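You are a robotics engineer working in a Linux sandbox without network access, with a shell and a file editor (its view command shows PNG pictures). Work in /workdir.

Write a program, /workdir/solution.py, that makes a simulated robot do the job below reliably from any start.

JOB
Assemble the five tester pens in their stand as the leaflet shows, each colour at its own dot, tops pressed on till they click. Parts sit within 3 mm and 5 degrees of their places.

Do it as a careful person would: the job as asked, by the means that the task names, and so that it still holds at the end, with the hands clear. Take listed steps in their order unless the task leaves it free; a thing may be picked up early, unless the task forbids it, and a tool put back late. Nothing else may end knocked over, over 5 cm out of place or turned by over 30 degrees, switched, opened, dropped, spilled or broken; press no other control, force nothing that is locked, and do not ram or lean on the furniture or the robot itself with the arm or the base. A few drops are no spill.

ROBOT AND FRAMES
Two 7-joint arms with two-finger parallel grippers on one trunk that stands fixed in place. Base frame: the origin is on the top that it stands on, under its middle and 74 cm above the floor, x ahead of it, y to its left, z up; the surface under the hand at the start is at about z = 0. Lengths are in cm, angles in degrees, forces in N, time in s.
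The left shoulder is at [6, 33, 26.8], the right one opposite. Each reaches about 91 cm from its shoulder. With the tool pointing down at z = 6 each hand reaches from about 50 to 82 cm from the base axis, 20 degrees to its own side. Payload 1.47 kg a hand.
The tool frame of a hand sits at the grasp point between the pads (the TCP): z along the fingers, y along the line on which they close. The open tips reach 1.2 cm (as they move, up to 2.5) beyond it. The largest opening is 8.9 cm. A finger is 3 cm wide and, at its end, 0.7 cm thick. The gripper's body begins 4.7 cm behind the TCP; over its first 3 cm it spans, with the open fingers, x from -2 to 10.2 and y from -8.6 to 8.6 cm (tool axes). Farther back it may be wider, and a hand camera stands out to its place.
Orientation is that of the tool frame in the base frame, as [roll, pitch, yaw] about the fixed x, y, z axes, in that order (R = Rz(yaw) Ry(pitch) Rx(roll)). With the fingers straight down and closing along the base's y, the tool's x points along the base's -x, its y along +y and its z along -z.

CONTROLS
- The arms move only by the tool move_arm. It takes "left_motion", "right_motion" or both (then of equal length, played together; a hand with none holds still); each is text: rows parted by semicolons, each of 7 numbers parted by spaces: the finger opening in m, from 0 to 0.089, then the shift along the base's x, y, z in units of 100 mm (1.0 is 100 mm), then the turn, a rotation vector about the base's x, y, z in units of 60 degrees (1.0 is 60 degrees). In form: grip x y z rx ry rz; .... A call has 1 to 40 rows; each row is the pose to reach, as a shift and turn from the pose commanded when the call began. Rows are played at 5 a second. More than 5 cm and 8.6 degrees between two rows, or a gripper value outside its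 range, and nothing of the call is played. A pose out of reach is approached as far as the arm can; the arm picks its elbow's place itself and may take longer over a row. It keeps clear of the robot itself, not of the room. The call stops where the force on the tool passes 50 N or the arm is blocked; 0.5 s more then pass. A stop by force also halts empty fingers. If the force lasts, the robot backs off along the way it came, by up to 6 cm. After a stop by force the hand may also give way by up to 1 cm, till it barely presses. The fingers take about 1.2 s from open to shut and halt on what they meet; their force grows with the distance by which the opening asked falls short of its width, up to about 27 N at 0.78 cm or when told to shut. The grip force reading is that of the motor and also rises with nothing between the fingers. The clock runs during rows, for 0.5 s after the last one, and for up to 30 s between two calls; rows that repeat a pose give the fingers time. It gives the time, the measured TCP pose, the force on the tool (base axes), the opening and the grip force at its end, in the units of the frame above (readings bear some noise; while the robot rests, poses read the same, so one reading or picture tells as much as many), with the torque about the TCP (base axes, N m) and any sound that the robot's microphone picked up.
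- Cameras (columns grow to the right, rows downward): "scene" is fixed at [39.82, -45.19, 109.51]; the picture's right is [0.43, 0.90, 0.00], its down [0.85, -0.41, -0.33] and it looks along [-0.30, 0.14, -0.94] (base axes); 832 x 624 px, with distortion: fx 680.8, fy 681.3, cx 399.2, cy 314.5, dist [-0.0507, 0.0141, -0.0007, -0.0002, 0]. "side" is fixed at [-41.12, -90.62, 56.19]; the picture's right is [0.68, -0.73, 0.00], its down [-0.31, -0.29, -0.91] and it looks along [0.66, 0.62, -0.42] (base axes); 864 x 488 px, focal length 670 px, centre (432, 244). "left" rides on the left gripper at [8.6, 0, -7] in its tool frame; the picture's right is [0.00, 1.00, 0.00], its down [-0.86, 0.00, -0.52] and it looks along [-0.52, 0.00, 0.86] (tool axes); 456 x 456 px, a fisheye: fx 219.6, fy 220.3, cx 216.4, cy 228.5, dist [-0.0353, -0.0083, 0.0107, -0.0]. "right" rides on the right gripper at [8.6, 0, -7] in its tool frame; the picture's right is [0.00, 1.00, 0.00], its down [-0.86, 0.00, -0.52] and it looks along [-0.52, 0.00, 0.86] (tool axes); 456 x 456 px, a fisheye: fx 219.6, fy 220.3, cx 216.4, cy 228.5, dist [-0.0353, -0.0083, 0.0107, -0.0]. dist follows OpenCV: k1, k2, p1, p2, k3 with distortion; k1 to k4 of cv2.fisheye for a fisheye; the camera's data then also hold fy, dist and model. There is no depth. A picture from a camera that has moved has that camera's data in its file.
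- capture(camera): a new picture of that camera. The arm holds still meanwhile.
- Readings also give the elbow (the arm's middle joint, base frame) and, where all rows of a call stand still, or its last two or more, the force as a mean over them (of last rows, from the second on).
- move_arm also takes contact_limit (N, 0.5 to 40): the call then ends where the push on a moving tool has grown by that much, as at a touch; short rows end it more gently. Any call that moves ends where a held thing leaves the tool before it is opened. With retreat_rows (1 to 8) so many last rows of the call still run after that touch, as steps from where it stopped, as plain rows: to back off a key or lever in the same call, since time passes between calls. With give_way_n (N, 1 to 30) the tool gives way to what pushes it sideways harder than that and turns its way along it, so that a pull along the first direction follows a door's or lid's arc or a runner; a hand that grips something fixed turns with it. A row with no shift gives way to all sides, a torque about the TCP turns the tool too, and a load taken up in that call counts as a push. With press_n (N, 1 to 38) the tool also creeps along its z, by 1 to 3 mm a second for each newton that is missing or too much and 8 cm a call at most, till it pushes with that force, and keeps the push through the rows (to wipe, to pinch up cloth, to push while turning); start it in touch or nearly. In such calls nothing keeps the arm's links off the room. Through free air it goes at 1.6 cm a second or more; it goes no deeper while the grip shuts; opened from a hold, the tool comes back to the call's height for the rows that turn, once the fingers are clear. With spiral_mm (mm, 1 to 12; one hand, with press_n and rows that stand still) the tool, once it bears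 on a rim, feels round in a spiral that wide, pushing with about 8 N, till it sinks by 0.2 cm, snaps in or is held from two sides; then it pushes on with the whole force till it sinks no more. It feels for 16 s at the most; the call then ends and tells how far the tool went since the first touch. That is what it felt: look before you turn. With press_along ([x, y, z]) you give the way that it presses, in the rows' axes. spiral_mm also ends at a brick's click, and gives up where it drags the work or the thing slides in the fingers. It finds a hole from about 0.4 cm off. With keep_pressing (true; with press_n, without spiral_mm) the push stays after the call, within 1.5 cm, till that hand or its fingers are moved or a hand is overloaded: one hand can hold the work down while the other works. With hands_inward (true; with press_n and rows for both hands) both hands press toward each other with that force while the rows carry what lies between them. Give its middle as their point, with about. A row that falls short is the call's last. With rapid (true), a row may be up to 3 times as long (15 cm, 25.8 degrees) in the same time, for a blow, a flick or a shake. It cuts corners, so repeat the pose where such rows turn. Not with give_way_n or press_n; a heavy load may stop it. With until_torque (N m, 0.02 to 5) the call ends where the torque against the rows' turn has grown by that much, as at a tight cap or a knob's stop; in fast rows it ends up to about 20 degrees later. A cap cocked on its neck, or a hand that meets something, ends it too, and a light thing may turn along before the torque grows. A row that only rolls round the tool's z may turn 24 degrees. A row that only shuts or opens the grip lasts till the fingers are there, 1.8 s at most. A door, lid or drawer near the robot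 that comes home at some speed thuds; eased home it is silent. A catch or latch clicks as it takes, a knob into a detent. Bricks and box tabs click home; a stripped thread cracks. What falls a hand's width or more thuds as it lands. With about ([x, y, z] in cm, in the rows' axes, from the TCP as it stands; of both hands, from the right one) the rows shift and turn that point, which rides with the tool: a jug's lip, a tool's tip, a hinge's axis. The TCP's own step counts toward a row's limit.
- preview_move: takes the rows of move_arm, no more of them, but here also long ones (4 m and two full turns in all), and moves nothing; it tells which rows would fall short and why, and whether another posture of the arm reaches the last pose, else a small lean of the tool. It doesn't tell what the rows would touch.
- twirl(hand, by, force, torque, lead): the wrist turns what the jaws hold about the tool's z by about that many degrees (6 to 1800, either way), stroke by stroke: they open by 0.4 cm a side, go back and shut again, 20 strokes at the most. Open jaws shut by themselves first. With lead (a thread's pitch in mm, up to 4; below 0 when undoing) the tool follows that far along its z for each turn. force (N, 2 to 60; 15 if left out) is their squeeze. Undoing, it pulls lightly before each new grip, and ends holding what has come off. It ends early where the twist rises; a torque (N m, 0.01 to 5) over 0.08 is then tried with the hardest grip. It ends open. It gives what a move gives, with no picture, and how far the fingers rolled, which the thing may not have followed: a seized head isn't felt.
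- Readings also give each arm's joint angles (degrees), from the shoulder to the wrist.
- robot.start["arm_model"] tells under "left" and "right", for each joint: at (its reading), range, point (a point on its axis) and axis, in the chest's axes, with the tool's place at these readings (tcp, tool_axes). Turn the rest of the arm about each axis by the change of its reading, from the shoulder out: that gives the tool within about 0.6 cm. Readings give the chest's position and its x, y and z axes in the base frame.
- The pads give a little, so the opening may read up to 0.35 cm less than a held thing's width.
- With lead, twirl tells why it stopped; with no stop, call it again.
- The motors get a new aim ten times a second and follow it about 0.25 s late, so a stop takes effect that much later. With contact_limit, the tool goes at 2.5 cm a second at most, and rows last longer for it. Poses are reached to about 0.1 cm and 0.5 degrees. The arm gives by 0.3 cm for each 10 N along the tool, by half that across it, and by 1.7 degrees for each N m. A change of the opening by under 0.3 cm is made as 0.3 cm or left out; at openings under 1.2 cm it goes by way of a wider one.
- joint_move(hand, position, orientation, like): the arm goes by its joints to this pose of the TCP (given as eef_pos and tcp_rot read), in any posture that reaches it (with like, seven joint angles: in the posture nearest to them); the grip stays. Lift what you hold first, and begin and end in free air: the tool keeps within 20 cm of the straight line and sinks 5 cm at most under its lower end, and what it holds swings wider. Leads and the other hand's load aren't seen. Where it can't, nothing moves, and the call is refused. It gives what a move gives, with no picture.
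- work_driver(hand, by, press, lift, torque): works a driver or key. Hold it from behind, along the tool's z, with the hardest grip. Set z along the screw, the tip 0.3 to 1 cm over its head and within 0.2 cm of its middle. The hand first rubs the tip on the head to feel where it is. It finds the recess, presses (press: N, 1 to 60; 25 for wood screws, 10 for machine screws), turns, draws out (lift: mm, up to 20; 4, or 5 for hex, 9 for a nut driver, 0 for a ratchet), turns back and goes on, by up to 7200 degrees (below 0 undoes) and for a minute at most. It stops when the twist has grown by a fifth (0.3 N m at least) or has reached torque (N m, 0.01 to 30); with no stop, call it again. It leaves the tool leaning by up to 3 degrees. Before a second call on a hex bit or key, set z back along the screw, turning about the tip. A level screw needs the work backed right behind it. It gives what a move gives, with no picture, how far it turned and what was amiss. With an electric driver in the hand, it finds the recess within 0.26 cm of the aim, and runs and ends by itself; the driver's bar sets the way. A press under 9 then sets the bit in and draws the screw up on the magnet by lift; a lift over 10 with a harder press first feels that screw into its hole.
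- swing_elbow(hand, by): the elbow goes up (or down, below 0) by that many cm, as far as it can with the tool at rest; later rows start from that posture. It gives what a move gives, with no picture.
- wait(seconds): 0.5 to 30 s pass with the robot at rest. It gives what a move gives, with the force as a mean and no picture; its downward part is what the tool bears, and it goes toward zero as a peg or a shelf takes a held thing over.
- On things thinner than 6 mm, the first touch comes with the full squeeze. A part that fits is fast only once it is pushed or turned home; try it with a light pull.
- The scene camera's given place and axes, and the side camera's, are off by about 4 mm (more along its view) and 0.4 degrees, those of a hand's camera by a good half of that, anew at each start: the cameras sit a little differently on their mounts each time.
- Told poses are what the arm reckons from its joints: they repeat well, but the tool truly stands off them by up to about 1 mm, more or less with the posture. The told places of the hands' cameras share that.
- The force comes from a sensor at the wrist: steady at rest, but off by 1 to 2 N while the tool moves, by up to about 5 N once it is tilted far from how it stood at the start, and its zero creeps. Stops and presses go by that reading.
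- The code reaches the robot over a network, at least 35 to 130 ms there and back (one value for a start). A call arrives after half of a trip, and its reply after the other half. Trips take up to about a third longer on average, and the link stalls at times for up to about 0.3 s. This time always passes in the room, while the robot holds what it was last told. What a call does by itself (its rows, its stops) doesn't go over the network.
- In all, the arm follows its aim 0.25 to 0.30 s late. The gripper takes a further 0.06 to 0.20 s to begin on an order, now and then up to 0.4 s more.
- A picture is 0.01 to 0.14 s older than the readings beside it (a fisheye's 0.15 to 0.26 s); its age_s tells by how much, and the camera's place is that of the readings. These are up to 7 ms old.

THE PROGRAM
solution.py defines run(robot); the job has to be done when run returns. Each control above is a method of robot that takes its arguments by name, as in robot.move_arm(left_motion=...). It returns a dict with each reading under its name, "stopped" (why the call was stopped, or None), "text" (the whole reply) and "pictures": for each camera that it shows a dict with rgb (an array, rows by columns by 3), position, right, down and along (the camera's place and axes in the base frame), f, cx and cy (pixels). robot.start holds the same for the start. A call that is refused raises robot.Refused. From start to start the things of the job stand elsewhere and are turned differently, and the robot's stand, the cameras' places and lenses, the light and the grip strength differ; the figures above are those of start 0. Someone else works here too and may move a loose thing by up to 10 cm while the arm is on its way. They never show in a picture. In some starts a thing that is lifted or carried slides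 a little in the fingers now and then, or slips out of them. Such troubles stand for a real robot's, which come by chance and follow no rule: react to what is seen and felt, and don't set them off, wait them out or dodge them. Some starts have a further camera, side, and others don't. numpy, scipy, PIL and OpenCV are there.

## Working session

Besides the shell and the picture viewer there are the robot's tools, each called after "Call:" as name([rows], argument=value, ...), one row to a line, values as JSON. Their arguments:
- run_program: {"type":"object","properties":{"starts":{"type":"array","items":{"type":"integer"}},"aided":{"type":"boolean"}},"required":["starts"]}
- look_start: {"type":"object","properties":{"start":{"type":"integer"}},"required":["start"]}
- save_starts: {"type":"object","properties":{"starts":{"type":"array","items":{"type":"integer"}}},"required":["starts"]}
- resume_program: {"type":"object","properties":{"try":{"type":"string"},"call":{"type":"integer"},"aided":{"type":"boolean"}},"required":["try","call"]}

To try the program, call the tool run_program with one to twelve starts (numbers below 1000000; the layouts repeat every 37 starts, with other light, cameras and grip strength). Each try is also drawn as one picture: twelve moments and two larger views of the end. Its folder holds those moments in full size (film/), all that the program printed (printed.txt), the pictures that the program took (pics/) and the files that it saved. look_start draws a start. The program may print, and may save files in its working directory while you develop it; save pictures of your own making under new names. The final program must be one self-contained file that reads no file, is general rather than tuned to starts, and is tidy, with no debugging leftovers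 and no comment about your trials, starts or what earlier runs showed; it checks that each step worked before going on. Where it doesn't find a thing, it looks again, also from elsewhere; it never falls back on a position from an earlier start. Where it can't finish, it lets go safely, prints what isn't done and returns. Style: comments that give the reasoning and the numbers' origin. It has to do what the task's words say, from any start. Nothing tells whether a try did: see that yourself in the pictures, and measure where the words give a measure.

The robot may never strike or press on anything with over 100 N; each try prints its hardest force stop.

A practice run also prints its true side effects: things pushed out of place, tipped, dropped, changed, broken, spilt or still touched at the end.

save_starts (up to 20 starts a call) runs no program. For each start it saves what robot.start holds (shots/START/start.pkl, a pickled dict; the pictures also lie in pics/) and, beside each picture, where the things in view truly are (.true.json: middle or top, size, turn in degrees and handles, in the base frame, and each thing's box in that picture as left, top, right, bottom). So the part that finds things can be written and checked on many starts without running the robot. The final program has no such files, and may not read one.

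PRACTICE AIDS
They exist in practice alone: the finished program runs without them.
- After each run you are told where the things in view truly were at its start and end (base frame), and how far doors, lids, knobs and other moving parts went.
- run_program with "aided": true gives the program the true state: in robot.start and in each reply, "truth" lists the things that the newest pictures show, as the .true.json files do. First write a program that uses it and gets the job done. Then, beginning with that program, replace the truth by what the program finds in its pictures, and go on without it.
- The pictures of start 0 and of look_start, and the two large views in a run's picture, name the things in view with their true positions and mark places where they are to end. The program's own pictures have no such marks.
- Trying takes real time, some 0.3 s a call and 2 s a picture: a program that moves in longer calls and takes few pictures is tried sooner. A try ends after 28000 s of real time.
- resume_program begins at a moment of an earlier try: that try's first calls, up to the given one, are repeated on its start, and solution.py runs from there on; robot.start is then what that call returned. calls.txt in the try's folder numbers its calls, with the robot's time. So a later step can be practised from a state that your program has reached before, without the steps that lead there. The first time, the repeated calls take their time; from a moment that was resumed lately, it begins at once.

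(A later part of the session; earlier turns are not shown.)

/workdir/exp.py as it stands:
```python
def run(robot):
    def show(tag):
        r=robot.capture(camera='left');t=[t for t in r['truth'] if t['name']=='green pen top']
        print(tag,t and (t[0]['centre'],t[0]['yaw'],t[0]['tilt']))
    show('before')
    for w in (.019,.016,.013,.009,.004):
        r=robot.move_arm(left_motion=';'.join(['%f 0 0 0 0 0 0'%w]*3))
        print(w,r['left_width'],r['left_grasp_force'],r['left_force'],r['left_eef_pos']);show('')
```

Call:
run_program(starts=[128,129,130,131,132,133,136,139,141,143], aided=true)

```text
start 128: the program ran to its end; ended at 1169 s after 704 calls; force stops 0; side effects: none; picture: runs/047_start128/film.png
truly, at the start (base frame, cm): black pen barrel middle [21.9, 7.4, 2.7], turned -90.0 degrees; bare black refill middle [25.5, -36.4, 6.6], turned -90.0 degrees; blue pen barrel middle [21.9, 20.0, 2.7], turned -90.0 degrees; bare blue refill middle [25.5, -48.8, 6.6], turned -90.0 degrees; red pen barrel middle [21.9, 11.6, 2.7], turned -90.0 degrees; bare red refill middle [25.5, -40.4, 6.6], turned -90.0 degrees; green pen barrel middle [21.9, 3.2, 2.7], turned -90.0 degrees; bare green refill middle [25.5, -32.2, 6.6], turned -90.0 degrees; orange pen barrel middle [21.9, 15.8, 2.7], turned -90.0 degrees; bare orange refill middle [25.5, -44.7, 6.6], turned -90.0 degrees; black pen top middle [17.6, -40.5, 3.5], turned -90.0 degrees; blue pen top middle [21.0, -42.5, 1.5], turned -2.0 degrees; red pen top middle [15.5, -56.0, 0.6], turned -129.0 degrees; green pen top middle [14.9, -31.6, 1.5], turned -2.0 degrees; orange pen top middle [21.5, -37.9, 1.5], turned -46.0 degrees; tester pen leaflet middle [45.1,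 -7.2, 13.3], turned -95.0 degrees
truly, at the end (base frame, cm): black pen barrel middle [23.2, -6.2, 7.4], turned 121.0 degrees; bare black refill middle [23.2, -6.2, 6.9], turned -25.0 degrees; blue pen barrel middle [23.5, -10.3, 7.4], turned 160.0 degrees; bare blue refill middle [23.5, -10.3, 6.9], turned -30.0 degrees; red pen barrel middle [23.8, -14.5, 7.4], turned 124.0 degrees; bare red refill middle [23.8, -14.5, 6.9], turned -45.0 degrees; green pen barrel middle [24.0, -18.8, 7.4], turned 126.0 degrees; bare green refill middle [24.0, -18.8, 6.9], turned -65.0 degrees; orange pen barrel middle [24.3, -22.9, 7.4], turned 117.0 degrees; bare orange refill middle [24.3, -22.9, 6.9], turned -30.0 degrees; black pen top middle [23.2, -6.2, 14.3], turned 178.0 degrees; blue pen top middle [23.5, -10.3, 14.3], turned -159.0 degrees; red pen top middle [23.8, -14.5, 14.3], turned 82.0 degrees; green pen top middle [24.0, -18.8, 14.3], turned 159.0 degrees; orange pen top middle [24.3, -22.9, 14.3], turned -54.0 degrees
#570 push r [  5.  24. -90. -40.] [ 4.6 -0. ] f 15 c3.8 gone 4.3
  #605 review stand [ 22.92 -14.64   5.87] 3.3 board [ 23.9  -14.55   0.91] 3.1
END missing [] n 704 cpu 105

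start 129: the program ran to its end; ended at 988 s after 587 calls; force stops 0; side effects: none; picture: runs/047_start129/film.png
truly, at the start (base frame, cm): black pen barrel middle [26.9, 7.4, 2.7], turned -90.0 degrees; bare black refill middle [30.5, -36.4, 6.6], turned -90.0 degrees; blue pen barrel middle [26.9, 20.0, 2.7], turned -90.0 degrees; bare blue refill middle [30.5, -48.8, 6.6], turned -90.0 degrees; red pen barrel middle [26.9, 11.6, 2.7], turned -90.0 degrees; bare red refill middle [30.5, -40.4, 6.6], turned -90.0 degrees; green pen barrel middle [26.9, 3.2, 2.7], turned -90.0 degrees; bare green refill middle [30.5, -32.2, 6.6], turned -90.0 degrees; orange pen barrel middle [26.9, 15.8, 2.7], turned -90.0 degrees; bare orange refill middle [30.5, -44.7, 6.6], turned -90.0 degrees; black pen top middle [26.7, -39.8, 1.5], turned -24.0 degrees; blue pen top middle [20.0, -43.1, 1.5], turned -3.0 degrees; red pen top middle [21.4, -52.3, 1.5], turned 48.0 degrees; green pen top middle [22.6, -32.1, 3.5], turned -90.0 degrees; orange pen top middle [22.6, -36.3, 3.5], turned -90.0 degrees; blue letter tile middle [8.8, -83.9, 4.1], turned -90.0 degrees
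truly, at the end (base frame, cm): black pen barrel middle [26.6, -6.1, 7.4], turned 126.0 degrees; bare black refill middle [26.5, -6.0, 6.9], turned 159.0 degrees; blue pen barrel middle [26.5, -10.3, 7.4], turned 111.0 degrees; bare blue refill middle [26.6, -10.3, 6.9], turned -36.0 degrees; red pen barrel middle [26.5, -14.4, 7.4], turned -109.0 degrees; bare red refill middle [26.5, -14.4, 6.9], turned -56.0 degrees; green pen barrel middle [26.7, -18.7, 7.4], turned -113.0 degrees; bare green refill middle [26.6, -18.6, 6.9], turned -57.0 degrees; orange pen barrel middle [26.7, -22.9, 7.4], turned -157.0 degrees; bare orange refill middle [26.7, -22.9, 6.9], turned -37.0 degrees; black pen top middle [26.6, -6.1, 14.3], turned -78.0 degrees; blue pen top middle [26.5, -10.3, 14.3], turned 77.0 degrees; red pen top middle [26.5, -14.4, 14.3], turned 89.0 degrees; green pen top middle [26.7, -18.7, 14.3], turned -73.0 degrees; orange pen top middle [26.7, -22.9, 14.3], turned -77.0 degrees
  #512 join r [26.12, -52.07, 11.26] F [-0.3, -2.4, 1.1] w 0.0 ['stopped (right hand): the held thing left the tool; the commanded pose is now the measured one']
Setback: the right arm was stopped on its way
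  #512 join r [26.12, -52.07, 11.26] F [-0.3, -2.4, 1.1] w 0.0 ['stopped (right hand): the
Setback: the black top slipped from the fingers
  #513 search top black
  #519 WRONG top black [ 1.59 19.85 -0.1 ] tilt 90
  #523 WRONG top black [ 8.64  9.15 -0.1 ] tilt 90
Setback: the black top does not show plainly
  #526 join r [27.77, -68.41, 9.43] F [0.3, -0.7, 0.8] w 0.0 []
END missing [] n 587 cpu 68

start 130: the program ran to its end; ended at 1145 s after 661 calls; force stops 0; side effects: none; picture: runs/047_start130/film.png
truly, at the start (base frame, cm): black pen barrel middle [21.9, 12.4, 2.7], turned -90.0 degrees; bare black refill middle [25.5, -31.4, 6.6], turned -90.0 degrees; blue pen barrel middle [21.9, 25.0, 2.7], turned -90.0 degrees; bare blue refill middle [25.5, -43.8, 6.6], turned -90.0 degrees; red pen barrel middle [21.9, 16.6, 2.7], turned -90.0 degrees; bare red refill middle [25.5, -35.4, 6.6], turned -90.0 degrees; green pen barrel middle [21.9, 8.2, 2.7], turned -90.0 degrees; bare green refill middle [25.5, -27.2, 6.6], turned -90.0 degrees; orange pen barrel middle [21.9, 20.8, 2.7], turned -90.0 degrees; bare orange refill middle [25.5, -39.7, 6.6], turned -90.0 degrees; black pen top middle [14.8, -38.0, 1.5], turned -13.0 degrees; blue pen top middle [15.3, -46.4, 1.5], turned 39.0 degrees; red pen top middle [23.7, -49.7, 0.6], turned -120.0 degrees; green pen top middle [17.6, -27.1, 3.5], turned -90.0 degrees; orange pen top middle [17.6, -31.3, 3.5], turned -90.0 degrees; tester pen leaflet middle [48.7, -17.7, 13.3], turned -89.0 degrees
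truly, at the end (base frame, cm): black pen barrel middle [23.2, -1.2, 7.4], turned 129.0 degrees; bare black refill middle [23.2, -1.2, 6.9], turned -85.0 degrees; blue pen barrel middle [23.4, -5.4, 7.4], turned 137.0 degrees; bare blue refill middle [23.4, -5.4, 6.9], turned -39.0 degrees; red pen barrel middle [23.6, -9.6, 7.4], turned 118.0 degrees; bare red refill middle [23.6, -9.6, 6.9], turned -68.0 degrees; green pen barrel middle [23.7, -13.8, 7.4], turned 129.0 degrees; bare green refill middle [23.7, -13.7, 6.9], turned -84.0 degrees; orange pen barrel middle [24.0, -17.9, 7.4], turned 125.0 degrees; bare orange refill middle [24.0, -17.9, 6.9], turned -39.0 degrees; black pen top middle [23.2, -1.2, 14.3], turned 93.0 degrees; blue pen top middle [23.4, -5.4, 14.3], turned 77.0 degrees; red pen top middle [23.6, -9.6, 14.3], turned 110.0 degrees; green pen top middle [23.7, -13.8, 14.3], turned 170.0 degrees; orange pen top middle [24.0, -17.9, 14.3], turned -129.0 degrees
  #406 join r [19.75, -52.85, 10.71] F [0.1, 0.2, -0.1] w 0.0 ['stopped (right hand): the held thing left the tool; the commanded pose is now the measured one']
Setback: the right arm was stopped on its way
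  #406 join r [19.75, -52.85, 10.71] F [0.1, 0.2, -0.1] w 0.0 ['stopped (right hand): the 
Setback: the red top slipped from the fingers
  #410 search top red
#529 push l [  5.  24.  90. -32.] [4.6 0. ] f 15 c4.6 gone 3.7
  #564 review stand [22.76 -9.6   5.93] 2.8 board [23.76 -9.53  0.94] 2.7
  #595 GLANCE black top [0.31 0.01 0.  ] [-0.34 -0.04 -0.09] tilt 90
END missing [] n 661 cpu 106

start 131: the program ran to its end; ended at 1179 s after 658 calls; force stops 0; side effects: none; picture: runs/047_start131/film.png
truly, at the start (base frame, cm): black pen barrel middle [26.9, 7.4, 2.7], turned -90.0 degrees; bare black refill middle [30.5, -36.3, 6.6], turned -90.0 degrees; blue pen barrel middle [26.9, 20.0, 2.7], turned -90.0 degrees; bare blue refill middle [30.5, -48.8, 6.6], turned -90.0 degrees; red pen barrel middle [26.9, 11.6, 2.7], turned -90.0 degrees; bare red refill middle [30.5, -40.4, 6.6], turned -90.0 degrees; green pen barrel middle [26.9, 3.2, 2.7], turned -90.0 degrees; bare green refill middle [30.5, -32.1, 6.6], turned -90.0 degrees; orange pen barrel middle [26.9, 15.8, 2.7], turned -90.0 degrees; bare orange refill middle [30.5, -44.6, 6.6], turned -90.0 degrees; black pen top middle [22.6, -40.5, 3.5], turned -90.0 degrees; blue pen top middle [26.1, -44.1, 1.5], turned 12.0 degrees; red pen top middle [27.1, -47.9, 1.5], turned 57.0 degrees; green pen top middle [22.6, -32.1, 3.5], turned -90.0 degrees; orange pen top middle [22.6, -36.3, 3.5], turned -90.0 degrees; tester pen leaflet middle [53.9, -7.3, 13.3], turned -86.0 degrees
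truly, at the end (base frame, cm): black pen barrel middle [26.6, -6.0, 7.4], turned -158.0 degrees; bare black refill middle [26.6, -6.0, 6.9], turned -57.0 degrees; blue pen barrel middle [26.6, -10.2, 7.4], turned 157.0 degrees; bare blue refill middle [26.6, -10.2, 6.9], turned -35.0 degrees; red pen barrel middle [26.6, -14.3, 7.4], turned -124.0 degrees; bare red refill middle [26.6, -14.3, 6.9], turned -67.0 degrees; green pen barrel middle [26.6, -18.7, 7.4], turned -124.0 degrees; bare green refill middle [26.6, -18.7, 6.9], turned -46.0 degrees; orange pen barrel middle [26.6, -22.9, 7.4], turned -144.0 degrees; bare orange refill middle [26.6, -22.9, 6.9], turned -43.0 degrees; black pen top middle [26.6, -6.0, 14.3], turned -87.0 degrees; blue pen top middle [26.6, -10.2, 14.3], turned 66.0 degrees; red pen top middle [26.0, -49.9, 1.5], turned 38.0 degrees; green pen top middle [26.6, -18.7, 14.3], turned -79.0 degrees; orange pen top middle [26.6, -22.9, 14.3], turned -82.0 degrees
.6, 1.2, 0.7] w 2.27 []
  #468 WRONG top red [  1.85 -36.59  -5.11] tilt 90
#468 take top red l [22.   2.8  1. ] c1.8/7 op 2.3 [  1.85 -36.59  -5.11] tilt 90
  #473 GLANCE red top None [  1.85 -36.59  -5.11] tilt 90
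Setback: the red top is not where it was
  #471 join l [23.44, -14.44, 16.96] F [-0.3, 1.3, 0.5] w 2.27 []
  #479 WRONG top red [  1.85 -36.61  -5.11] tilt 90
#479 take top red l [22.   2.8 -1. ] c1.8/7 op 2.3 [  1.85 -36.61  -5.11] tilt 90
  #482 GLANCE red top [ 0.41 -0.11  0.  ] [  1.44 -36.5   -5.11] tilt 90
Setback: the fingers closed to 0.4 cm on the red top
  #489 move l [23.91, -14.47, 8.84] F [-0.3, 1.1, 0.4] w 2.27 []
  #493 WRONG top red [  1.87 -36.61  -5.11] tilt 90
#493 take top red l [22.   2.8  1. ] c1.7/8 op 2.3 [  1.87 -36.61  -5.11] tilt 90
  #497 GLANCE red top None [  1.87 -36.61  -5.11] tilt 90
Setback: the fingers closed to 0.4 cm on the red top
  #501 move l [23.38, -14.36, 8.93] F [-0.4, 0.8, 0.5] w 2.27 []
  #506 WRONG top red [  1.89 -36.61  -5.11] tilt 90
#506 take top red l [22.   2.8 -1. ] c1.5/8 op 2.3 [  1.89 -36.61  -5.11] tilt 90
  #509 GLANCE red top [ 0.42 -0.11  0.  ] [  1.46 -36.5   -5.11] tilt 90
Setback: the fingers closed to 0.4 cm on the red top
  #514 move l [23.83, -14.49, 8.83] F [-0.2, 1.3, 0.6] w 2.32 []
  #518 WRONG top red [  1.78 -36.6   -5.11] tilt 90
#518 take top red l [30.   2.5  1. ] c0.5/7 op 2.3 [  1.78 -36.6   -5.11] tilt 90
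  #522 GLANCE red top None [  1.78 -36.6   -5.11] tilt 90
Setback: the fingers closed to 0.5 cm on the red top
  #526 move l [23.41, -14.3, 9.01] F [-0.3, 1.4, 0.3] w 2.32 []
  #531 WRONG top red [  1.85 -36.59  -5.11] tilt 90
#531 take top red l [30.   2.5 -1. ] c0.3/7 op 2.3 [  1.85 -36.59  -5.11] tilt 90
  #534 GLANCE red top [ 0.16 -0.04  0.  ] [  1.68 -36.55  -5.11] tilt 90
Setback: the fingers closed to 0.5 cm on the red top
  #539 move l [23.4, -14.37, 9.0] F [-0.4, 1.6, 0.1] w 2.24 []
  #543 WRONG top red [  1.77 -36.61  -5.11] tilt 90
#543 take top red l [30.   2.5  1. ] c0.7/9 op 2.3 [  1.77 -36.61  -5.11] tilt 90
  #547 GLANCE red top None [  1.77 -36.61  -5.11] tilt 90
Setback: the fingers closed to 0.3 cm on the red top
  #551 move l [23.38, -14.25, 8.9] F [-0.5, 1.6, 0.3] w 2.32 []
Setback: the fingers met something on their way down
  #561 move r [26.94, -49.94, 3.83] F [-0.6, -0.2, 1.0] w 4.32 ['stopped in row 7 (right h
  #612 NO SNAP ('top', 'blue') 0.79*
  #625 push_home top blue
  #633 straighten top blue
END missing [('top', 'red')] n 658 cpu 73

start 132: the program ran to its end; ended at 1237 s after 717 calls; force stops 0; side effects: none; picture: runs/047_start132/film.png
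truly, at the start (base frame, cm): black pen barrel middle [21.9, 17.4, 2.7], turned -90.0 degrees; bare black refill middle [25.5, -26.3, 6.6], turned -90.0 degrees; blue pen barrel middle [21.9, 30.0, 2.7], turned -90.0 degrees; bare blue refill middle [25.5, -38.8, 6.6], turned -90.0 degrees; red pen barrel middle [21.9, 21.6, 2.7], turned -90.0 degrees; bare red refill middle [25.5, -30.4, 6.6], turned -90.0 degrees; green pen barrel middle [21.9, 13.2, 2.7], turned -90.0 degrees; bare green refill middle [25.5, -22.1, 6.6], turned -90.0 degrees; orange pen barrel middle [21.9, 25.8, 2.7], turned -90.0 degrees; bare orange refill middle [25.5, -34.6, 6.6], turned -90.0 degrees; black pen top middle [17.6, -30.5, 3.5], turned -90.0 degrees; blue pen top middle [22.2, -36.0, 1.5], turned -41.0 degrees; red pen top middle [18.6, -50.0, 0.6], turned -83.0 degrees; green pen top middle [14.3, -19.4, 1.5], turned -158.0 degrees; orange pen top middle [17.6, -26.3, 3.5], turned -90.0 degrees; tester pen leaflet middle [46.9, -1.3, 13.3], turned -85.0 degrees
truly, at the end (base frame, cm): black pen barrel middle [21.6, 4.0, 7.4], turned 131.0 degrees; bare black refill middle [21.5, 3.9, 6.9], turned -60.0 degrees; blue pen barrel middle [21.6, -0.3, 7.4], turned 130.0 degrees; bare blue refill middle [21.6, -0.3, 6.9], turned -38.0 degrees; red pen barrel middle [21.6, -4.5, 7.4], turned 118.0 degrees; bare red refill middle [21.6, -4.5, 6.9], turned -85.0 degrees; green pen barrel middle [21.6, -8.8, 7.4], turned 157.0 degrees; bare green refill middle [21.6, -8.8, 6.9], turned -92.0 degrees; orange pen barrel middle [21.6, -12.9, 7.4], turned 115.0 degrees; bare orange refill middle [21.6, -12.9, 6.9], turned -40.0 degrees; black pen top middle [21.6, 4.0, 14.3],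 turned 126.0 degrees; blue pen top middle [21.6, -0.3, 14.3], turned 99.0 degrees; red pen top middle [21.6, -4.5, 14.3], turned 136.0 degrees; green pen top middle [21.6, -8.8, 14.3], turned -135.0 degrees; orange pen top middle [21.6, -12.9, 14.3], turned 168.0 degrees
Setback: the fingers met something on their way down
  #217 move r [21.68, -12.79, 14.96] F [0.6, -0.6, 1.3] w 3.24 ['stopped in row 6 (right h
#561 take top green r [22.   2.8  1. ] c2.8/10 op 2.3 [ 0.02  0.03 -0.04] tilt 90
#605 push l [  5.   24.  -90.   -0.1] [ 0.01 -6.4 ] f 4 c2.4 gone 6.4
Setback: the fingers met something on their way down
  #619 move r [21.96, -40.85, 4.39] F [0.0, 0.5, -1.1] w 2.16 ['stopped in row 6 (right ha
  #650 other posture [  43.   89. -139.  137. -156.   -3.   30.] [ -38.  -54.    0.  156. -121.   78.  -65.]
Setback: the fingers closed to 0.4 cm on the blue top
  #669 move r [19.87, -47.22, 2.97] F [0.1, 0.2, -1.2] w 2.32 []
END missing [] n 717 cpu 95

start 133: the program ran to its end; ended at 998 s after 593 calls; force stops 0; side effects: none; picture: runs/047_start133/film.png
truly, at the start (base frame, cm): black pen barrel middle [31.9, 27.4, 2.7], turned -90.0 degrees; bare black refill middle [35.5, -16.3, 6.6], turned -90.0 degrees; blue pen barrel middle [31.9, 40.0, 2.7], turned -90.0 degrees; bare blue refill middle [35.5, -28.8, 6.6], turned -90.0 degrees; red pen barrel middle [31.9, 31.6, 2.7], turned -90.0 degrees; bare red refill middle [35.5, -20.4, 6.6], turned -90.0 degrees; green pen barrel middle [31.9, 23.2, 2.7], turned -90.0 degrees; bare green refill middle [35.5, -12.1, 6.6], turned -90.0 degrees; orange pen barrel middle [31.9, 35.8, 2.7], turned -90.0 degrees; bare orange refill middle [35.5, -24.6, 6.6], turned -90.0 degrees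; black pen top middle [24.9, -20.4, 1.5], turned -3.0 degrees; blue pen top middle [24.7, -26.1, 1.5], turned -24.0 degrees; red pen top middle [30.4, -30.7, 1.5], turned -30.0 degrees; green pen top middle [27.6, -12.1, 3.5], turned -90.0 degrees; orange pen top middle [27.6, -16.3, 3.5], turned -90.0 degrees; tester pen leaflet middle [53.7, 2.6, 13.3], turned -94.0 degrees
truly, at the end (base frame, cm): black pen barrel middle [31.7, 13.9, 7.4], turned 124.0 degrees; bare black refill middle [31.7, 13.9, 6.9], turned -52.0 degrees; blue pen barrel middle [31.6, 9.8, 7.4], turned 127.0 degrees; bare blue refill middle [31.6, 9.8, 6.9], turned -19.0 degrees; red pen barrel middle [31.5, 5.5, 7.4], turned -79.0 degrees; bare red refill middle [31.5, 5.5, 6.9], turned -66.0 degrees; green pen barrel middle [31.6, 1.4, 7.4], turned -102.0 degrees; bare green refill middle [31.6, 1.4, 6.9], turned -83.0 degrees; orange pen barrel middle [31.6, -2.9, 7.4], turned -95.0 degrees; bare orange refill middle [31.6, -2.9, 6.9], turned -22.0 degrees; black pen top middle [31.7, 13.9, 14.3], turned 67.0 degrees; blue pen top middle [31.6, 9.8, 14.3], turned -147.0 degrees; red pen top middle [31.5, 5.5, 14.3], turned -164.0 degrees; green pen top middle [31.6, 1.4, 14.3], turned -33.0 degrees; orange pen top middle [31.6, -2.9, 14.3], turned -39.0 degrees
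END missing [] n 593 cpu 60

start 136: the program ran to its end; ended at 1617 s after 911 calls; force stops 0; side effects: none; picture: runs/047_start136/film.png
truly, at the start (base frame, cm): black pen barrel middle [21.9, 2.4, 2.7], turned -90.0 degrees; bare black refill middle [25.5, -41.4, 6.6], turned -90.0 degrees; blue pen barrel middle [21.9, 15.0, 2.7], turned -90.0 degrees; bare blue refill middle [25.5, -53.8, 6.6], turned -90.0 degrees; red pen barrel middle [21.9, 6.6, 2.7], turned -90.0 degrees; bare red refill middle [25.5, -45.4, 6.6], turned -90.0 degrees; green pen barrel middle [21.9, -1.8, 2.7], turned -90.0 degrees; bare green refill middle [25.5, -37.2, 6.6], turned -90.0 degrees; orange pen barrel middle [21.9, 10.8, 2.7], turned -90.0 degrees; bare orange refill middle [25.5, -49.7, 6.6], turned -90.0 degrees; black pen top middle [23.0, -48.0, 1.5], turned 31.0 degrees; blue pen top middle [17.6, -49.7, 3.5], turned -90.0 degrees; red pen top middle [22.5, -51.5, 1.5], turned 123.0 degrees; green pen top middle [17.6, -37.1, 3.5], turned -90.0 degrees; orange pen top middle [21.2, -43.0, 1.5], turned 42.0 degrees; tester pen leaflet middle [47.1, -23.5, 13.3], turned -95.0 degrees
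truly, at the end (base frame, cm): black pen barrel middle [21.6, -11.2, 7.4], turned 157.0 degrees; bare black refill middle [21.6, -11.2, 6.9], turned -42.0 degrees; blue pen barrel middle [21.6, -15.4, 7.4], turned 157.0 degrees; bare blue refill middle [21.6, -15.4, 6.9], turned -56.0 degrees; red pen barrel middle [21.5, -19.5, 7.4], turned 157.0 degrees; bare red refill middle [21.6, -19.4, 6.9], turned -49.0 degrees; green pen barrel middle [21.5, -23.7, 7.4], turned 123.0 degrees; bare green refill middle [21.5, -23.7, 6.9], turned -46.0 degrees; orange pen barrel middle [21.6, -28.0, 7.4], turned 157.0 degrees; bare orange refill middle [21.6, -28.0, 6.9], turned -35.0 degrees; black pen top middle [21.6, -11.2, 14.3], turned -38.0 degrees; blue pen top middle [21.6, -15.4, 14.3], turned -48.0 degrees; red pen top middle [25.8, -62.3, 0.6], turned 133.0 degrees; green pen top middle [21.5, -23.7, 14.3], turned -90.0 degrees; orange pen top middle [21.6, -28.0, 14.3], turned -132.0 degrees
 [  6. -10.] c0.5/6 op 2.0 [  3.65 -34.29  -5.09] tilt 90
  #647 GLANCE red top None [  3.65 -34.29  -5.09] tilt 90
Setback: the fingers closed to 0.0 cm on the red top
  #652 move r [17.9, -19.33, 8.72] F [0.2, 0.0, -0.3] w 2.0 []
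  #656 WRONG top red [  3.63 -34.29  -5.09] tilt 90
#656 take top red r [22.   2.8  1. ] c0.5/9 op 2.3 [  3.63 -34.29  -5.09] tilt 90
  #662 GLANCE red top None [  3.63 -34.29  -5.09] tilt 90
Setback: the fingers closed to 0.4 cm on the red top
  #667 move r [18.31, -19.46, 8.94] F [0.6, 0.2, -0.5] w 2.28 []
  #673 WRONG top red [  3.61 -34.3   -5.09] tilt 90
Setback: the fingers met something on their way down
  #684 move r [21.24, -53.21, 4.33] F [0.3, -0.4, 0.6] w 3.12 ['stopped in row 6 (right ha
Setback: the fingers met something on their way down
  #701 move r [21.13, -53.29, 4.13] F [0.2, -0.3, 0.2] w 3.08 ['stopped in row 6 (right ha
#705 take top red r [  6. -10.] c0.5/7 op 2.0 [  3.71 -34.1   -5.09] tilt 90
  #714 GLANCE red top None [  3.71 -34.1   -5.09] tilt 90
Setback: the fingers closed to 0.0 cm on the red top
  #718 move r [17.66, -19.38, 8.79] F [0.2, 0.1, 0.0] w 2.0 []
  #722 WRONG top red [  3.76 -34.08  -5.09] tilt 90
Setback: the fingers met something on their way down
  #731 move r [21.26, -53.12, 3.98] F [0.0, 0.0, 0.0] w 3.28 ['stopped in row 7 (right han
  #734 other posture [ 30. -85. -34. 152.  38. -30. -59.] [-41. -54. -15. 144. 120.  40. -98.]
#740 take top red r [ 5. 10.] c0.6/8 op 2.2 [  3.86 -33.88  -5.09] tilt 90
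  #749 GLANCE red top None [  3.86 -33.88  -5.09] tilt 90
Setback: the fingers closed to 0.0 cm on the red top
  #753 move r [17.5, -19.28, 8.74] F [0.1, 0.2, -0.1] w 2.2 []
  #760 WRONG top red [  3.87 -33.87  -5.09] tilt 90
Setback: the fingers met something on their way down
  #769 move r [21.26, -53.13, 3.83] F [0.0, -0.2, 1.0] w 3.52 ['stopped in row 6 (right ha
#773 take top red r [  6. -10.] c0.5/8 op 2.0 [  3.97 -33.57  -5.09] tilt 90
  #780 GLANCE red top None [  3.97 -33.57  -5.09] tilt 90
Setback: the fingers closed to 0.0 cm on the red top
  #786 move r [17.46, -19.44, 8.79] F [-0.1, 0.1, -0.1] w 2.0 []
  #852 seat top orange 3 [ 0.12 -0.15 -0.06] true [-0.04 -0.03 -0.04]
  #852 straighten top orange
  #883 seat top black 3 [ 0.12 -0.11 -0.2 ] true [-0.05 -0.03 -0.04]
  #883 seat top orange 3 [ 0.04 -0.15  0.02] true [-0.04 -0.03 -0.04]
  #883 straighten top black
  #909 seat top black 3 [ 0.13 -0.1  -0.21] true [-0.05 -0.03 -0.04]
END missing [('top', 'red')] n 911 cpu 143

start 139: the program ran to its end; ended at 1428 s after 872 calls; force stops 0; side effects: none; picture: runs/047_start139/film.png
truly, at the start (base frame, cm): black pen barrel middle [21.9, 17.4, 2.7], turned -90.0 degrees; bare black refill middle [25.5, -26.4, 6.6], turned -90.0 degrees; blue pen barrel middle [21.9, 30.0, 2.7], turned -90.0 degrees; bare blue refill middle [25.5, -38.8, 6.6], turned -90.0 degrees; red pen barrel middle [21.9, 21.6, 2.7], turned -90.0 degrees; bare red refill middle [25.5, -30.4, 6.6], turned -90.0 degrees; green pen barrel middle [21.9, 13.2, 2.7], turned -90.0 degrees; bare green refill middle [25.5, -22.2, 6.6], turned -90.0 degrees; orange pen barrel middle [21.9, 25.8, 2.7], turned -90.0 degrees; bare orange refill middle [25.5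, -34.7, 6.6], turned -90.0 degrees; black pen top middle [17.6, -30.5, 3.5], turned -90.0 degrees; blue pen top middle [21.2, -32.1, 1.5], turned -5.0 degrees; red pen top middle [20.8, -35.3, 1.5], turned 15.0 degrees; green pen top middle [14.7, -23.1, 1.5], turned -31.0 degrees; orange pen top middle [17.6, -26.3, 3.5], turned -90.0 degrees; tester pen leaflet middle [44.3, -2.4, 13.3], turned -96.0 degrees
truly, at the end (base frame, cm): black pen barrel middle [21.8, 8.3, 7.4], turned 131.0 degrees; bare black refill middle [21.8, 8.3, 6.9], turned -83.0 degrees; blue pen barrel middle [21.9, 4.0, 7.4], turned 130.0 degrees; bare blue refill middle [21.9, 4.0, 6.9], turned -61.0 degrees; red pen barrel middle [22.0, -0.2, 7.4], turned 123.0 degrees; bare red refill middle [22.0, -0.2, 6.9], turned -68.0 degrees; green pen barrel middle [22.1, -4.4, 7.4], turned 113.0 degrees; bare green refill middle [22.1, -4.4, 6.9], turned -78.0 degrees; orange pen barrel middle [22.2, -8.6, 7.4], turned 114.0 degrees; black pen top middle [21.8, 8.3, 14.3], turned 120.0 degrees; blue pen top middle [21.9, 4.0, 14.3], turned -36.0 degrees; red pen top middle [22.0, -0.2, 14.3], turned 24.0 degrees; green pen top middle [22.1, -4.4, 14.3], turned 47.0 degrees; orange pen top middle [22.2, -8.6, 14.3], turned 150.0 degrees
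#434 push r [  5.  24. -90. -10.] [-0.   4.6] f 15 c1.7 gone 4.2
  #467 review stand [21.23 -0.23  5.96] 1.5 board [22.21 -0.08  0.94] 1.4
#573 push l [ 8.5 14.  90.   0.1] [ 0.15 -6.4 ] f 4 c1.9 gone 6.4
  #577 LOST top red
  #577 search top red
  #600 WRONG top red [  2.29 -35.11  -5.11] tilt 90
#605 take top red l [ 6.  -0.1] c0.3/3 op 2.0 [  2.29 -35.11  -5.11] tilt 90
  #612 GLANCE red top [0. 0. 0.] [  2.29 -35.11  -5.11] tilt 90
Setback: the fingers closed to 0.0 cm on the red top
  #616 move l [18.31, -0.23, 8.52] F [-0.4, 0.5, -1.0] w 2.0 []
  #620 LOST top red
  #620 search top red
  #629 LOST top red
  #629 search top red
#652 push l [  5.   24.  -90.   -0.1] [ 0.11 -4.4 ] f 4 c2.2 gone 4.4
#665 push l [  5.   24.  -90.   -0.1] [ 0.06 -2.4 ] f 4 c4.9 gone 2.4
  #765 other posture [ 46. -54.   3. 120.  22.  16.   3.] [ 27. -55.  10. 117.  53.  25. -18.]
END missing [] n 872 cpu 122

start 141: the program ran to its end; ended at 1477 s after 881 calls; force stops 0; side effects: none; picture: runs/047_start141/film.png
truly, at the start (base frame, cm): black pen barrel middle [26.9, 7.4, 2.7], turned -90.0 degrees; bare black refill middle [30.5, -36.3, 6.6], turned -90.0 degrees; blue pen barrel middle [26.9, 20.0, 2.7], turned -90.0 degrees; bare blue refill middle [30.5, -48.8, 6.6], turned -90.0 degrees; red pen barrel middle [26.9, 11.6, 2.7], turned -90.0 degrees; bare red refill middle [30.5, -40.4, 6.6], turned -90.0 degrees; green pen barrel middle [26.9, 3.2, 2.7], turned -90.0 degrees; bare green refill middle [30.5, -32.1, 6.6], turned -90.0 degrees; orange pen barrel middle [26.9, 15.8, 2.7], turned -90.0 degrees; bare orange refill middle [30.5, -44.6, 6.6], turned -90.0 degrees; black pen top middle [27.7, -41.9, 1.5], turned -22.0 degrees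; blue pen top middle [28.0, -45.1, 1.5], turned -14.0 degrees; red pen top middle [25.3, -52.3, 1.5], turned 72.0 degrees; green pen top middle [22.6, -32.1, 3.5], turned -90.0 degrees; orange pen top middle [19.9, -36.7, 1.5], turned -11.0 degrees; blue letter tile middle [8.8, -83.9, 4.1], turned -90.0 degrees
truly, at the end (base frame, cm): black pen barrel middle [28.3, -6.1, 7.4], turned -155.0 degrees; bare black refill middle [28.3, -6.1, 6.9], turned -53.0 degrees; blue pen barrel middle [28.5, -10.4, 7.4], turned -157.0 degrees; bare blue refill middle [28.5, -10.4, 6.9], turned -33.0 degrees; red pen barrel middle [28.7, -14.5, 7.4], turned -110.0 degrees; bare red refill middle [28.7, -14.6, 6.9], turned -56.0 degrees; green pen barrel middle [29.0, -18.7, 7.4], turned -119.0 degrees; bare green refill middle [29.0, -18.7, 6.9], turned -63.0 degrees; orange pen barrel middle [29.1, -23.0, 7.4], turned 114.0 degrees; bare orange refill middle [29.1, -23.0, 6.9], turned -144.0 degrees; black pen top middle [29.9, -47.0, 1.5], turned 119.0 degrees; blue pen top middle [31.5, -47.8, 1.5], turned 156.0 degrees; red pen top middle [28.7, -14.5, 14.3], turned 99.0 degrees; green pen top middle [29.0, -18.7, 14.3], turned -47.0 degrees; orange pen top middle [29.1, -23.0, 14.3], turned -38.0 degrees
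31 []
  #721 WRONG top blue [  5.72 -37.25  -5.08] tilt 90
#721 take top blue l [38.   2.3  1. ] c0.5/4 op 2.3 [  5.72 -37.25  -5.08] tilt 90
  #725 GLANCE blue top None [  5.72 -37.25  -5.08] tilt 90
Setback: the fingers closed to 0.4 cm on the blue top
  #729 move l [24.98, -10.41, 8.96] F [0.2, -0.2, 1.0] w 2.31 []
  #734 WRONG top blue [  5.7  -37.25  -5.08] tilt 90
#734 take top blue l [30.   2.5 -1. ] c0.6/5 op 2.3 [  5.7  -37.25  -5.08] tilt 90
  #737 GLANCE blue top [0.22 0.03 0.  ] [  5.48 -37.29  -5.08] tilt 90
Setback: the fingers closed to 0.4 cm on the blue top
  #742 move l [25.5, -10.46, 8.92] F [0.0, -0.1, 0.7] w 2.31 []
  #746 WRONG top blue [  5.76 -37.24  -5.08] tilt 90
#746 take top blue l [38.   2.3  1. ] c0.5/6 op 2.3 [  5.76 -37.24  -5.08] tilt 90
  #750 GLANCE blue top None [  5.76 -37.24  -5.08] tilt 90
Setback: the fingers closed to 0.4 cm on the blue top
  #757 move l [24.95, -10.49, 8.86] F [-0.1, -0.2, 1.0] w 2.24 []
  #762 WRONG top blue [  5.75 -37.26  -5.08] tilt 90
#762 take top blue l [30.   2.5 -1. ] c0.5/7 op 2.3 [  5.75 -37.26  -5.08] tilt 90
  #765 GLANCE blue top [0.2  0.01 0.  ] [  5.56 -37.26  -5.08] tilt 90
Setback: the fingers closed to 0.3 cm on the blue top
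  #772 move l [25.38, -10.43, 8.9] F [-0.2, -0.3, 0.9] w 2.31 []
Setback: the fingers met something on their way down
  #782 move r [30.36, -46.99, 4.62] F [-0.9, -0.2, -0.3] w 2.45 ['stopped in row 5 (right 
Setback: the fingers met something on their way down
  #793 move r [29.92, -46.93, 4.54] F [-1.0, 0.3, 0.1] w 2.45 ['stopped in row 5 (right ha
Setback: the fingers met something on their way down
  #807 move r [30.28, -47.01, 4.56] F [-0.8, 0.1, 0.8] w 3.04 ['stopped in row 5 (right ha
Setback: the fingers met something on their way down
  #817 move r [30.02, -46.88, 4.51] F [-1.1, 0.4, -0.6] w 2.75 ['stopped in row 5 (right h
Setback: the fingers met something on their way down
  #828 move r [30.27, -47.01, 4.62] F [-1.0, 0.5, -0.2] w 2.75 ['stopped in row 4 (right h
Setback: the fingers met something on their way down
  #839 move r [30.14, -46.95, 4.58] F [-1.1, 0.2, 0.2] w 2.45 ['stopped in row 5 (right ha
Setback: the fingers met something on their way down
  #854 move r [29.24, -47.22, 4.22] F [-1.5, 0.2, 0.0] w 2.45 ['stopped in row 7 (right ha
Setback: the fingers met something on their way down
  #868 move r [30.23, -46.89, 4.58] F [-1.4, 0.8, 1.1] w 2.45 ['stopped in row 6 (right ha
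END missing [('top', 'black'), ('top', 'blue')] n 881 cpu 116

start 143: the program ran to its end; ended at 1596 s after 992 calls; force stops 0; side effects: none; picture: runs/047_start143/film.png
truly, at the start (base frame, cm): black pen barrel middle [21.9, 27.4, 2.7], turned -90.0 degrees; bare black refill middle [25.5, -16.3, 6.6], turned -90.0 degrees; blue pen barrel middle [21.9, 40.0, 2.7], turned -90.0 degrees; bare blue refill middle [25.5, -28.8, 6.6], turned -90.0 degrees; red pen barrel middle [21.9, 31.6, 2.7], turned -90.0 degrees; bare red refill middle [25.5, -20.4, 6.6], turned -90.0 degrees; green pen barrel middle [21.9, 23.2, 2.7], turned -90.0 degrees; bare green refill middle [25.5, -12.1, 6.6], turned -90.0 degrees; orange pen barrel middle [21.9, 35.8, 2.7], turned -90.0 degrees; bare orange refill middle [25.5, -24.6, 6.6], turned -90.0 degrees; black pen top middle [21.5, -20.1, 1.5], turned -45.0 degrees; blue pen top middle [22.2, -23.1, 1.5], turned -38.0 degrees; red pen top middle [15.0, -25.0, 1.5], turned -15.0 degrees; green pen top middle [17.6, -12.1, 3.5], turned -90.0 degrees; orange pen top middle [17.6, -16.3, 3.5], turned -90.0 degrees; tester pen leaflet middle [49.4, 2.8, 13.3], turned -91.0 degrees
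truly, at the end (base frame, cm): black pen barrel middle [23.3, 14.0, 7.4], turned 120.0 degrees; bare black refill middle [23.4, 14.0, 6.9], turned -72.0 degrees; blue pen barrel middle [23.8, 9.7, 7.4], turned 160.0 degrees; bare blue refill middle [23.8, 9.7, 6.9], turned -76.0 degrees; red pen barrel middle [23.9, 5.6, 7.4], turned 115.0 degrees; bare red refill middle [23.9, 5.5, 6.9], turned -76.0 degrees; green pen barrel middle [24.0, 1.4, 7.4], turned 161.0 degrees; bare green refill middle [24.0, 1.4, 6.9], turned -76.0 degrees; orange pen barrel middle [24.3, -2.9, 7.4], turned 116.0 degrees; bare orange refill middle [24.4, -2.8, 6.9], turned -74.0 degrees; black pen top middle [23.3, 14.0, 14.3], turned 97.0 degrees; blue pen top middle [-5.3, 7.5, 0.6], turned -86.0 degrees; red pen top middle [23.9, 5.6, 14.3], turned 3.0 degrees; green pen top middle [24.0, 1.4, 14.3], turned -53.0 degrees; orange pen top middle [24.3, -2.9, 14.3], turned -78.0 degrees
36 LOST top blue
  #636 search top blue
  #642 LOST top blue
Setback: the blue top does not show plainly
  #640 join l [16.82, 5.2, 15.37] F [1.3, 0.8, -0.7] w 2.29 []
  #643 search top blue
  #649 WRONG top blue [  4.79 -35.45  -5.09] tilt 90
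Setback: the fingers met something on their way down
  #659 move l [24.8, -25.02, 4.7] F [0.2, 0.2, 0.2] w 2.0 ['stopped in row 5 (left hand): 
Setback: the fingers met something on their way down
  #670 move l [25.32, -25.07, 4.77] F [0.3, -0.2, -0.4] w 2.0 ['stopped in row 5 (left han
Setback: the fingers met something on their way down
  #682 move l [24.85, -25.04, 4.73] F [0.3, 0.0, 0.0] w 2.0 ['stopped in row 6 (left hand)
Setback: the fingers met something on their way down
  #694 move l [25.32, -25.04, 4.75] F [0.6, 0.1, 0.3] w 2.0 ['stopped in row 5 (left hand)
#701 take top blue l [ 0.  -0.1] c0.3/4 op 2.0 [  4.79 -35.45  -5.09] tilt 90
  #706 GLANCE blue top None [  4.79 -35.45  -5.09] tilt 90
Setback: the fingers closed to 0.0 cm on the blue top
  #713 move l [20.05, 9.43, 8.54] F [0.3, 0.1, -0.5] w 2.0 []
  #720 LOST top blue
  #720 search top blue
  #726 LOST top blue
  #726 search top blue
#755 push l [  8.5  14.  -90.  -10. ] [ 0.34 -6.39] f 4 c2.2 gone 6.3
  #831 feel ('top', 'blue') -0.02* -0.00* -0.01* -0.01* 0.80*
  #833 NO SNAP ('top', 'blue') -0.02* -0.00* -0.01* -0.01* 0.80*
  #840 LEANS blue top [-28.96  -2.16 -13.74] tilt 90
  #847 seat top blue 3 None true [-28.96  -2.16 -13.74]
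  #847 seat top green 3 [0.45 0.06 0.09] true [ 0.36  0.13 -0.04]
  #847 straighten top blue
Setback: the fingers missed the blue top
  #858 join r [24.14, 5.14, 23.83] F [0.8, 0.1, 0.2] w 2.33 []
  #860 search top blue
  #869 WRONG top blue [-26.58  -2.06  -5.99] tilt 90
#893 take top blue r [ 5. 10.] c0.8/5 op 2.4 [-26.58  -2.06  -5.99] tilt 90
  #902 GLANCE blue top None [-26.58  -2.06  -5.99] tilt 90
Setback: the fingers closed to 0.0 cm on the blue top
  #906 move r [20.05, 9.79, 8.75] F [0.7, 0.4, 0.3] w 2.41 []
  #912 WRONG top blue [-26.59  -2.06  -5.99] tilt 90
#912 take top blue r [  6. -10.] c0.5/5 op 2.1 [-26.59  -2.06  -5.99] tilt 90
  #916 GLANCE blue top [0.31 0.05 0.  ] [-26.9   -2.11  -5.99] tilt 90
Setback: the fingers closed to 0.0 cm on the blue top
  #921 move r [20.13, 9.63, 8.72] F [1.0, 0.4, 0.5] w 2.07 []
  #966 seat top green 3 [0.48 0.05 0.1 ] true [ 0.36  0.13 -0.04]
  #966 straighten top green
  #984 straight green top [-0.14  0.13 -0.04] tilt 0
END missing [('top', 'blue')] n 992 cpu 129
```

```bash
cd /workdir; ls; wc -l src/*; cat build.sh; cat res.sh; ls runs | tail -30
```

```text
a.txt
aid.py
b.txt
build.sh
cal.pkl
data.py
dbg.py
dir.pkl
e1.py
e2.py
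e3.py
e4.py
e5.py
ed.py
exp.py
exp_collect.py
fix.pkl
job0.py
k0.py
kin0.py
lib0.py
o0.txt
o1.txt
off.py
pics
res.sh
runs
saved.py
shots
solution.py
src
src_026
src_039
src_044
st.py
start0
t1.py
t10.py
t11.py
t12.py
t13.py
t14.py
t15.py
t16.py
t17.py
t18.py
t19.py
t2.py
t20.py
t21.py
t22.py
t23.py
t24.py
t25.py
t26.py
t27.py
t28.py
t29.py
t3.py
t30.py
t31.py
t32.py
t33.py
t34.py
t35.py
t4.py
t40.py
t41.py
t42.py
t43.py
t44.py
t45.py
t46.py
t47.py
t48.py
t49.py
t5.py
t6.py
t7.py
t8.py
t9.py
truth.py
tw.py
v
     9 src/00_head.py
   102 src/10_geometry.py
   132 src/20_body.py
   215 src/30_motion.py
    49 src/40_parts.py
   101 src/45_kit.py
   167 src/50_holds.py
   362 src/60_seeing.py
   252 src/70_bench.py
   234 src/80_handling.py
   240 src/85_job.py
     9 src/90_run.py
  1872 total
#!/bin/bash
# usage: build.sh [extra files...]
cd /workdir
python3 - "$@" <<'P'
import glob,sys
parts=[open(f).read().strip('\n') for f in sorted(glob.glob('src/*.py'))+sys.argv[1:]]
open('solution.py','w').write('\n\n\n'.join(parts)+'\n')
P
#!/bin/bash
# res.sh run tag : build a program that resumes from a dumped state
cat > exp.py <<P
def run(robot):
    j=restore(robot,'/workdir/runs/$1/state_$2.pkl')
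    def f():
        while j.pending(): j.advance(j.pending())
    finish(f)
P
./build.sh dbg.py exp.py
python3 -c "import pickle;print(pickle.load(open('/workdir/runs/$1/state_$2.pkl','rb'))['n'])"
040_start2
040_start4
040_start5
040_start6
041_start4
042_start3
043_start1
044_start3
045_start111
045_start113
045_start115
045_start144
046_start117
046_start119
046_start120
046_start121
046_start122
046_start125
046_start126
046_start127
047_start128
047_start129
047_start130
047_start131
047_start132
047_start133
047_start136
047_start139
047_start141
047_start143
```

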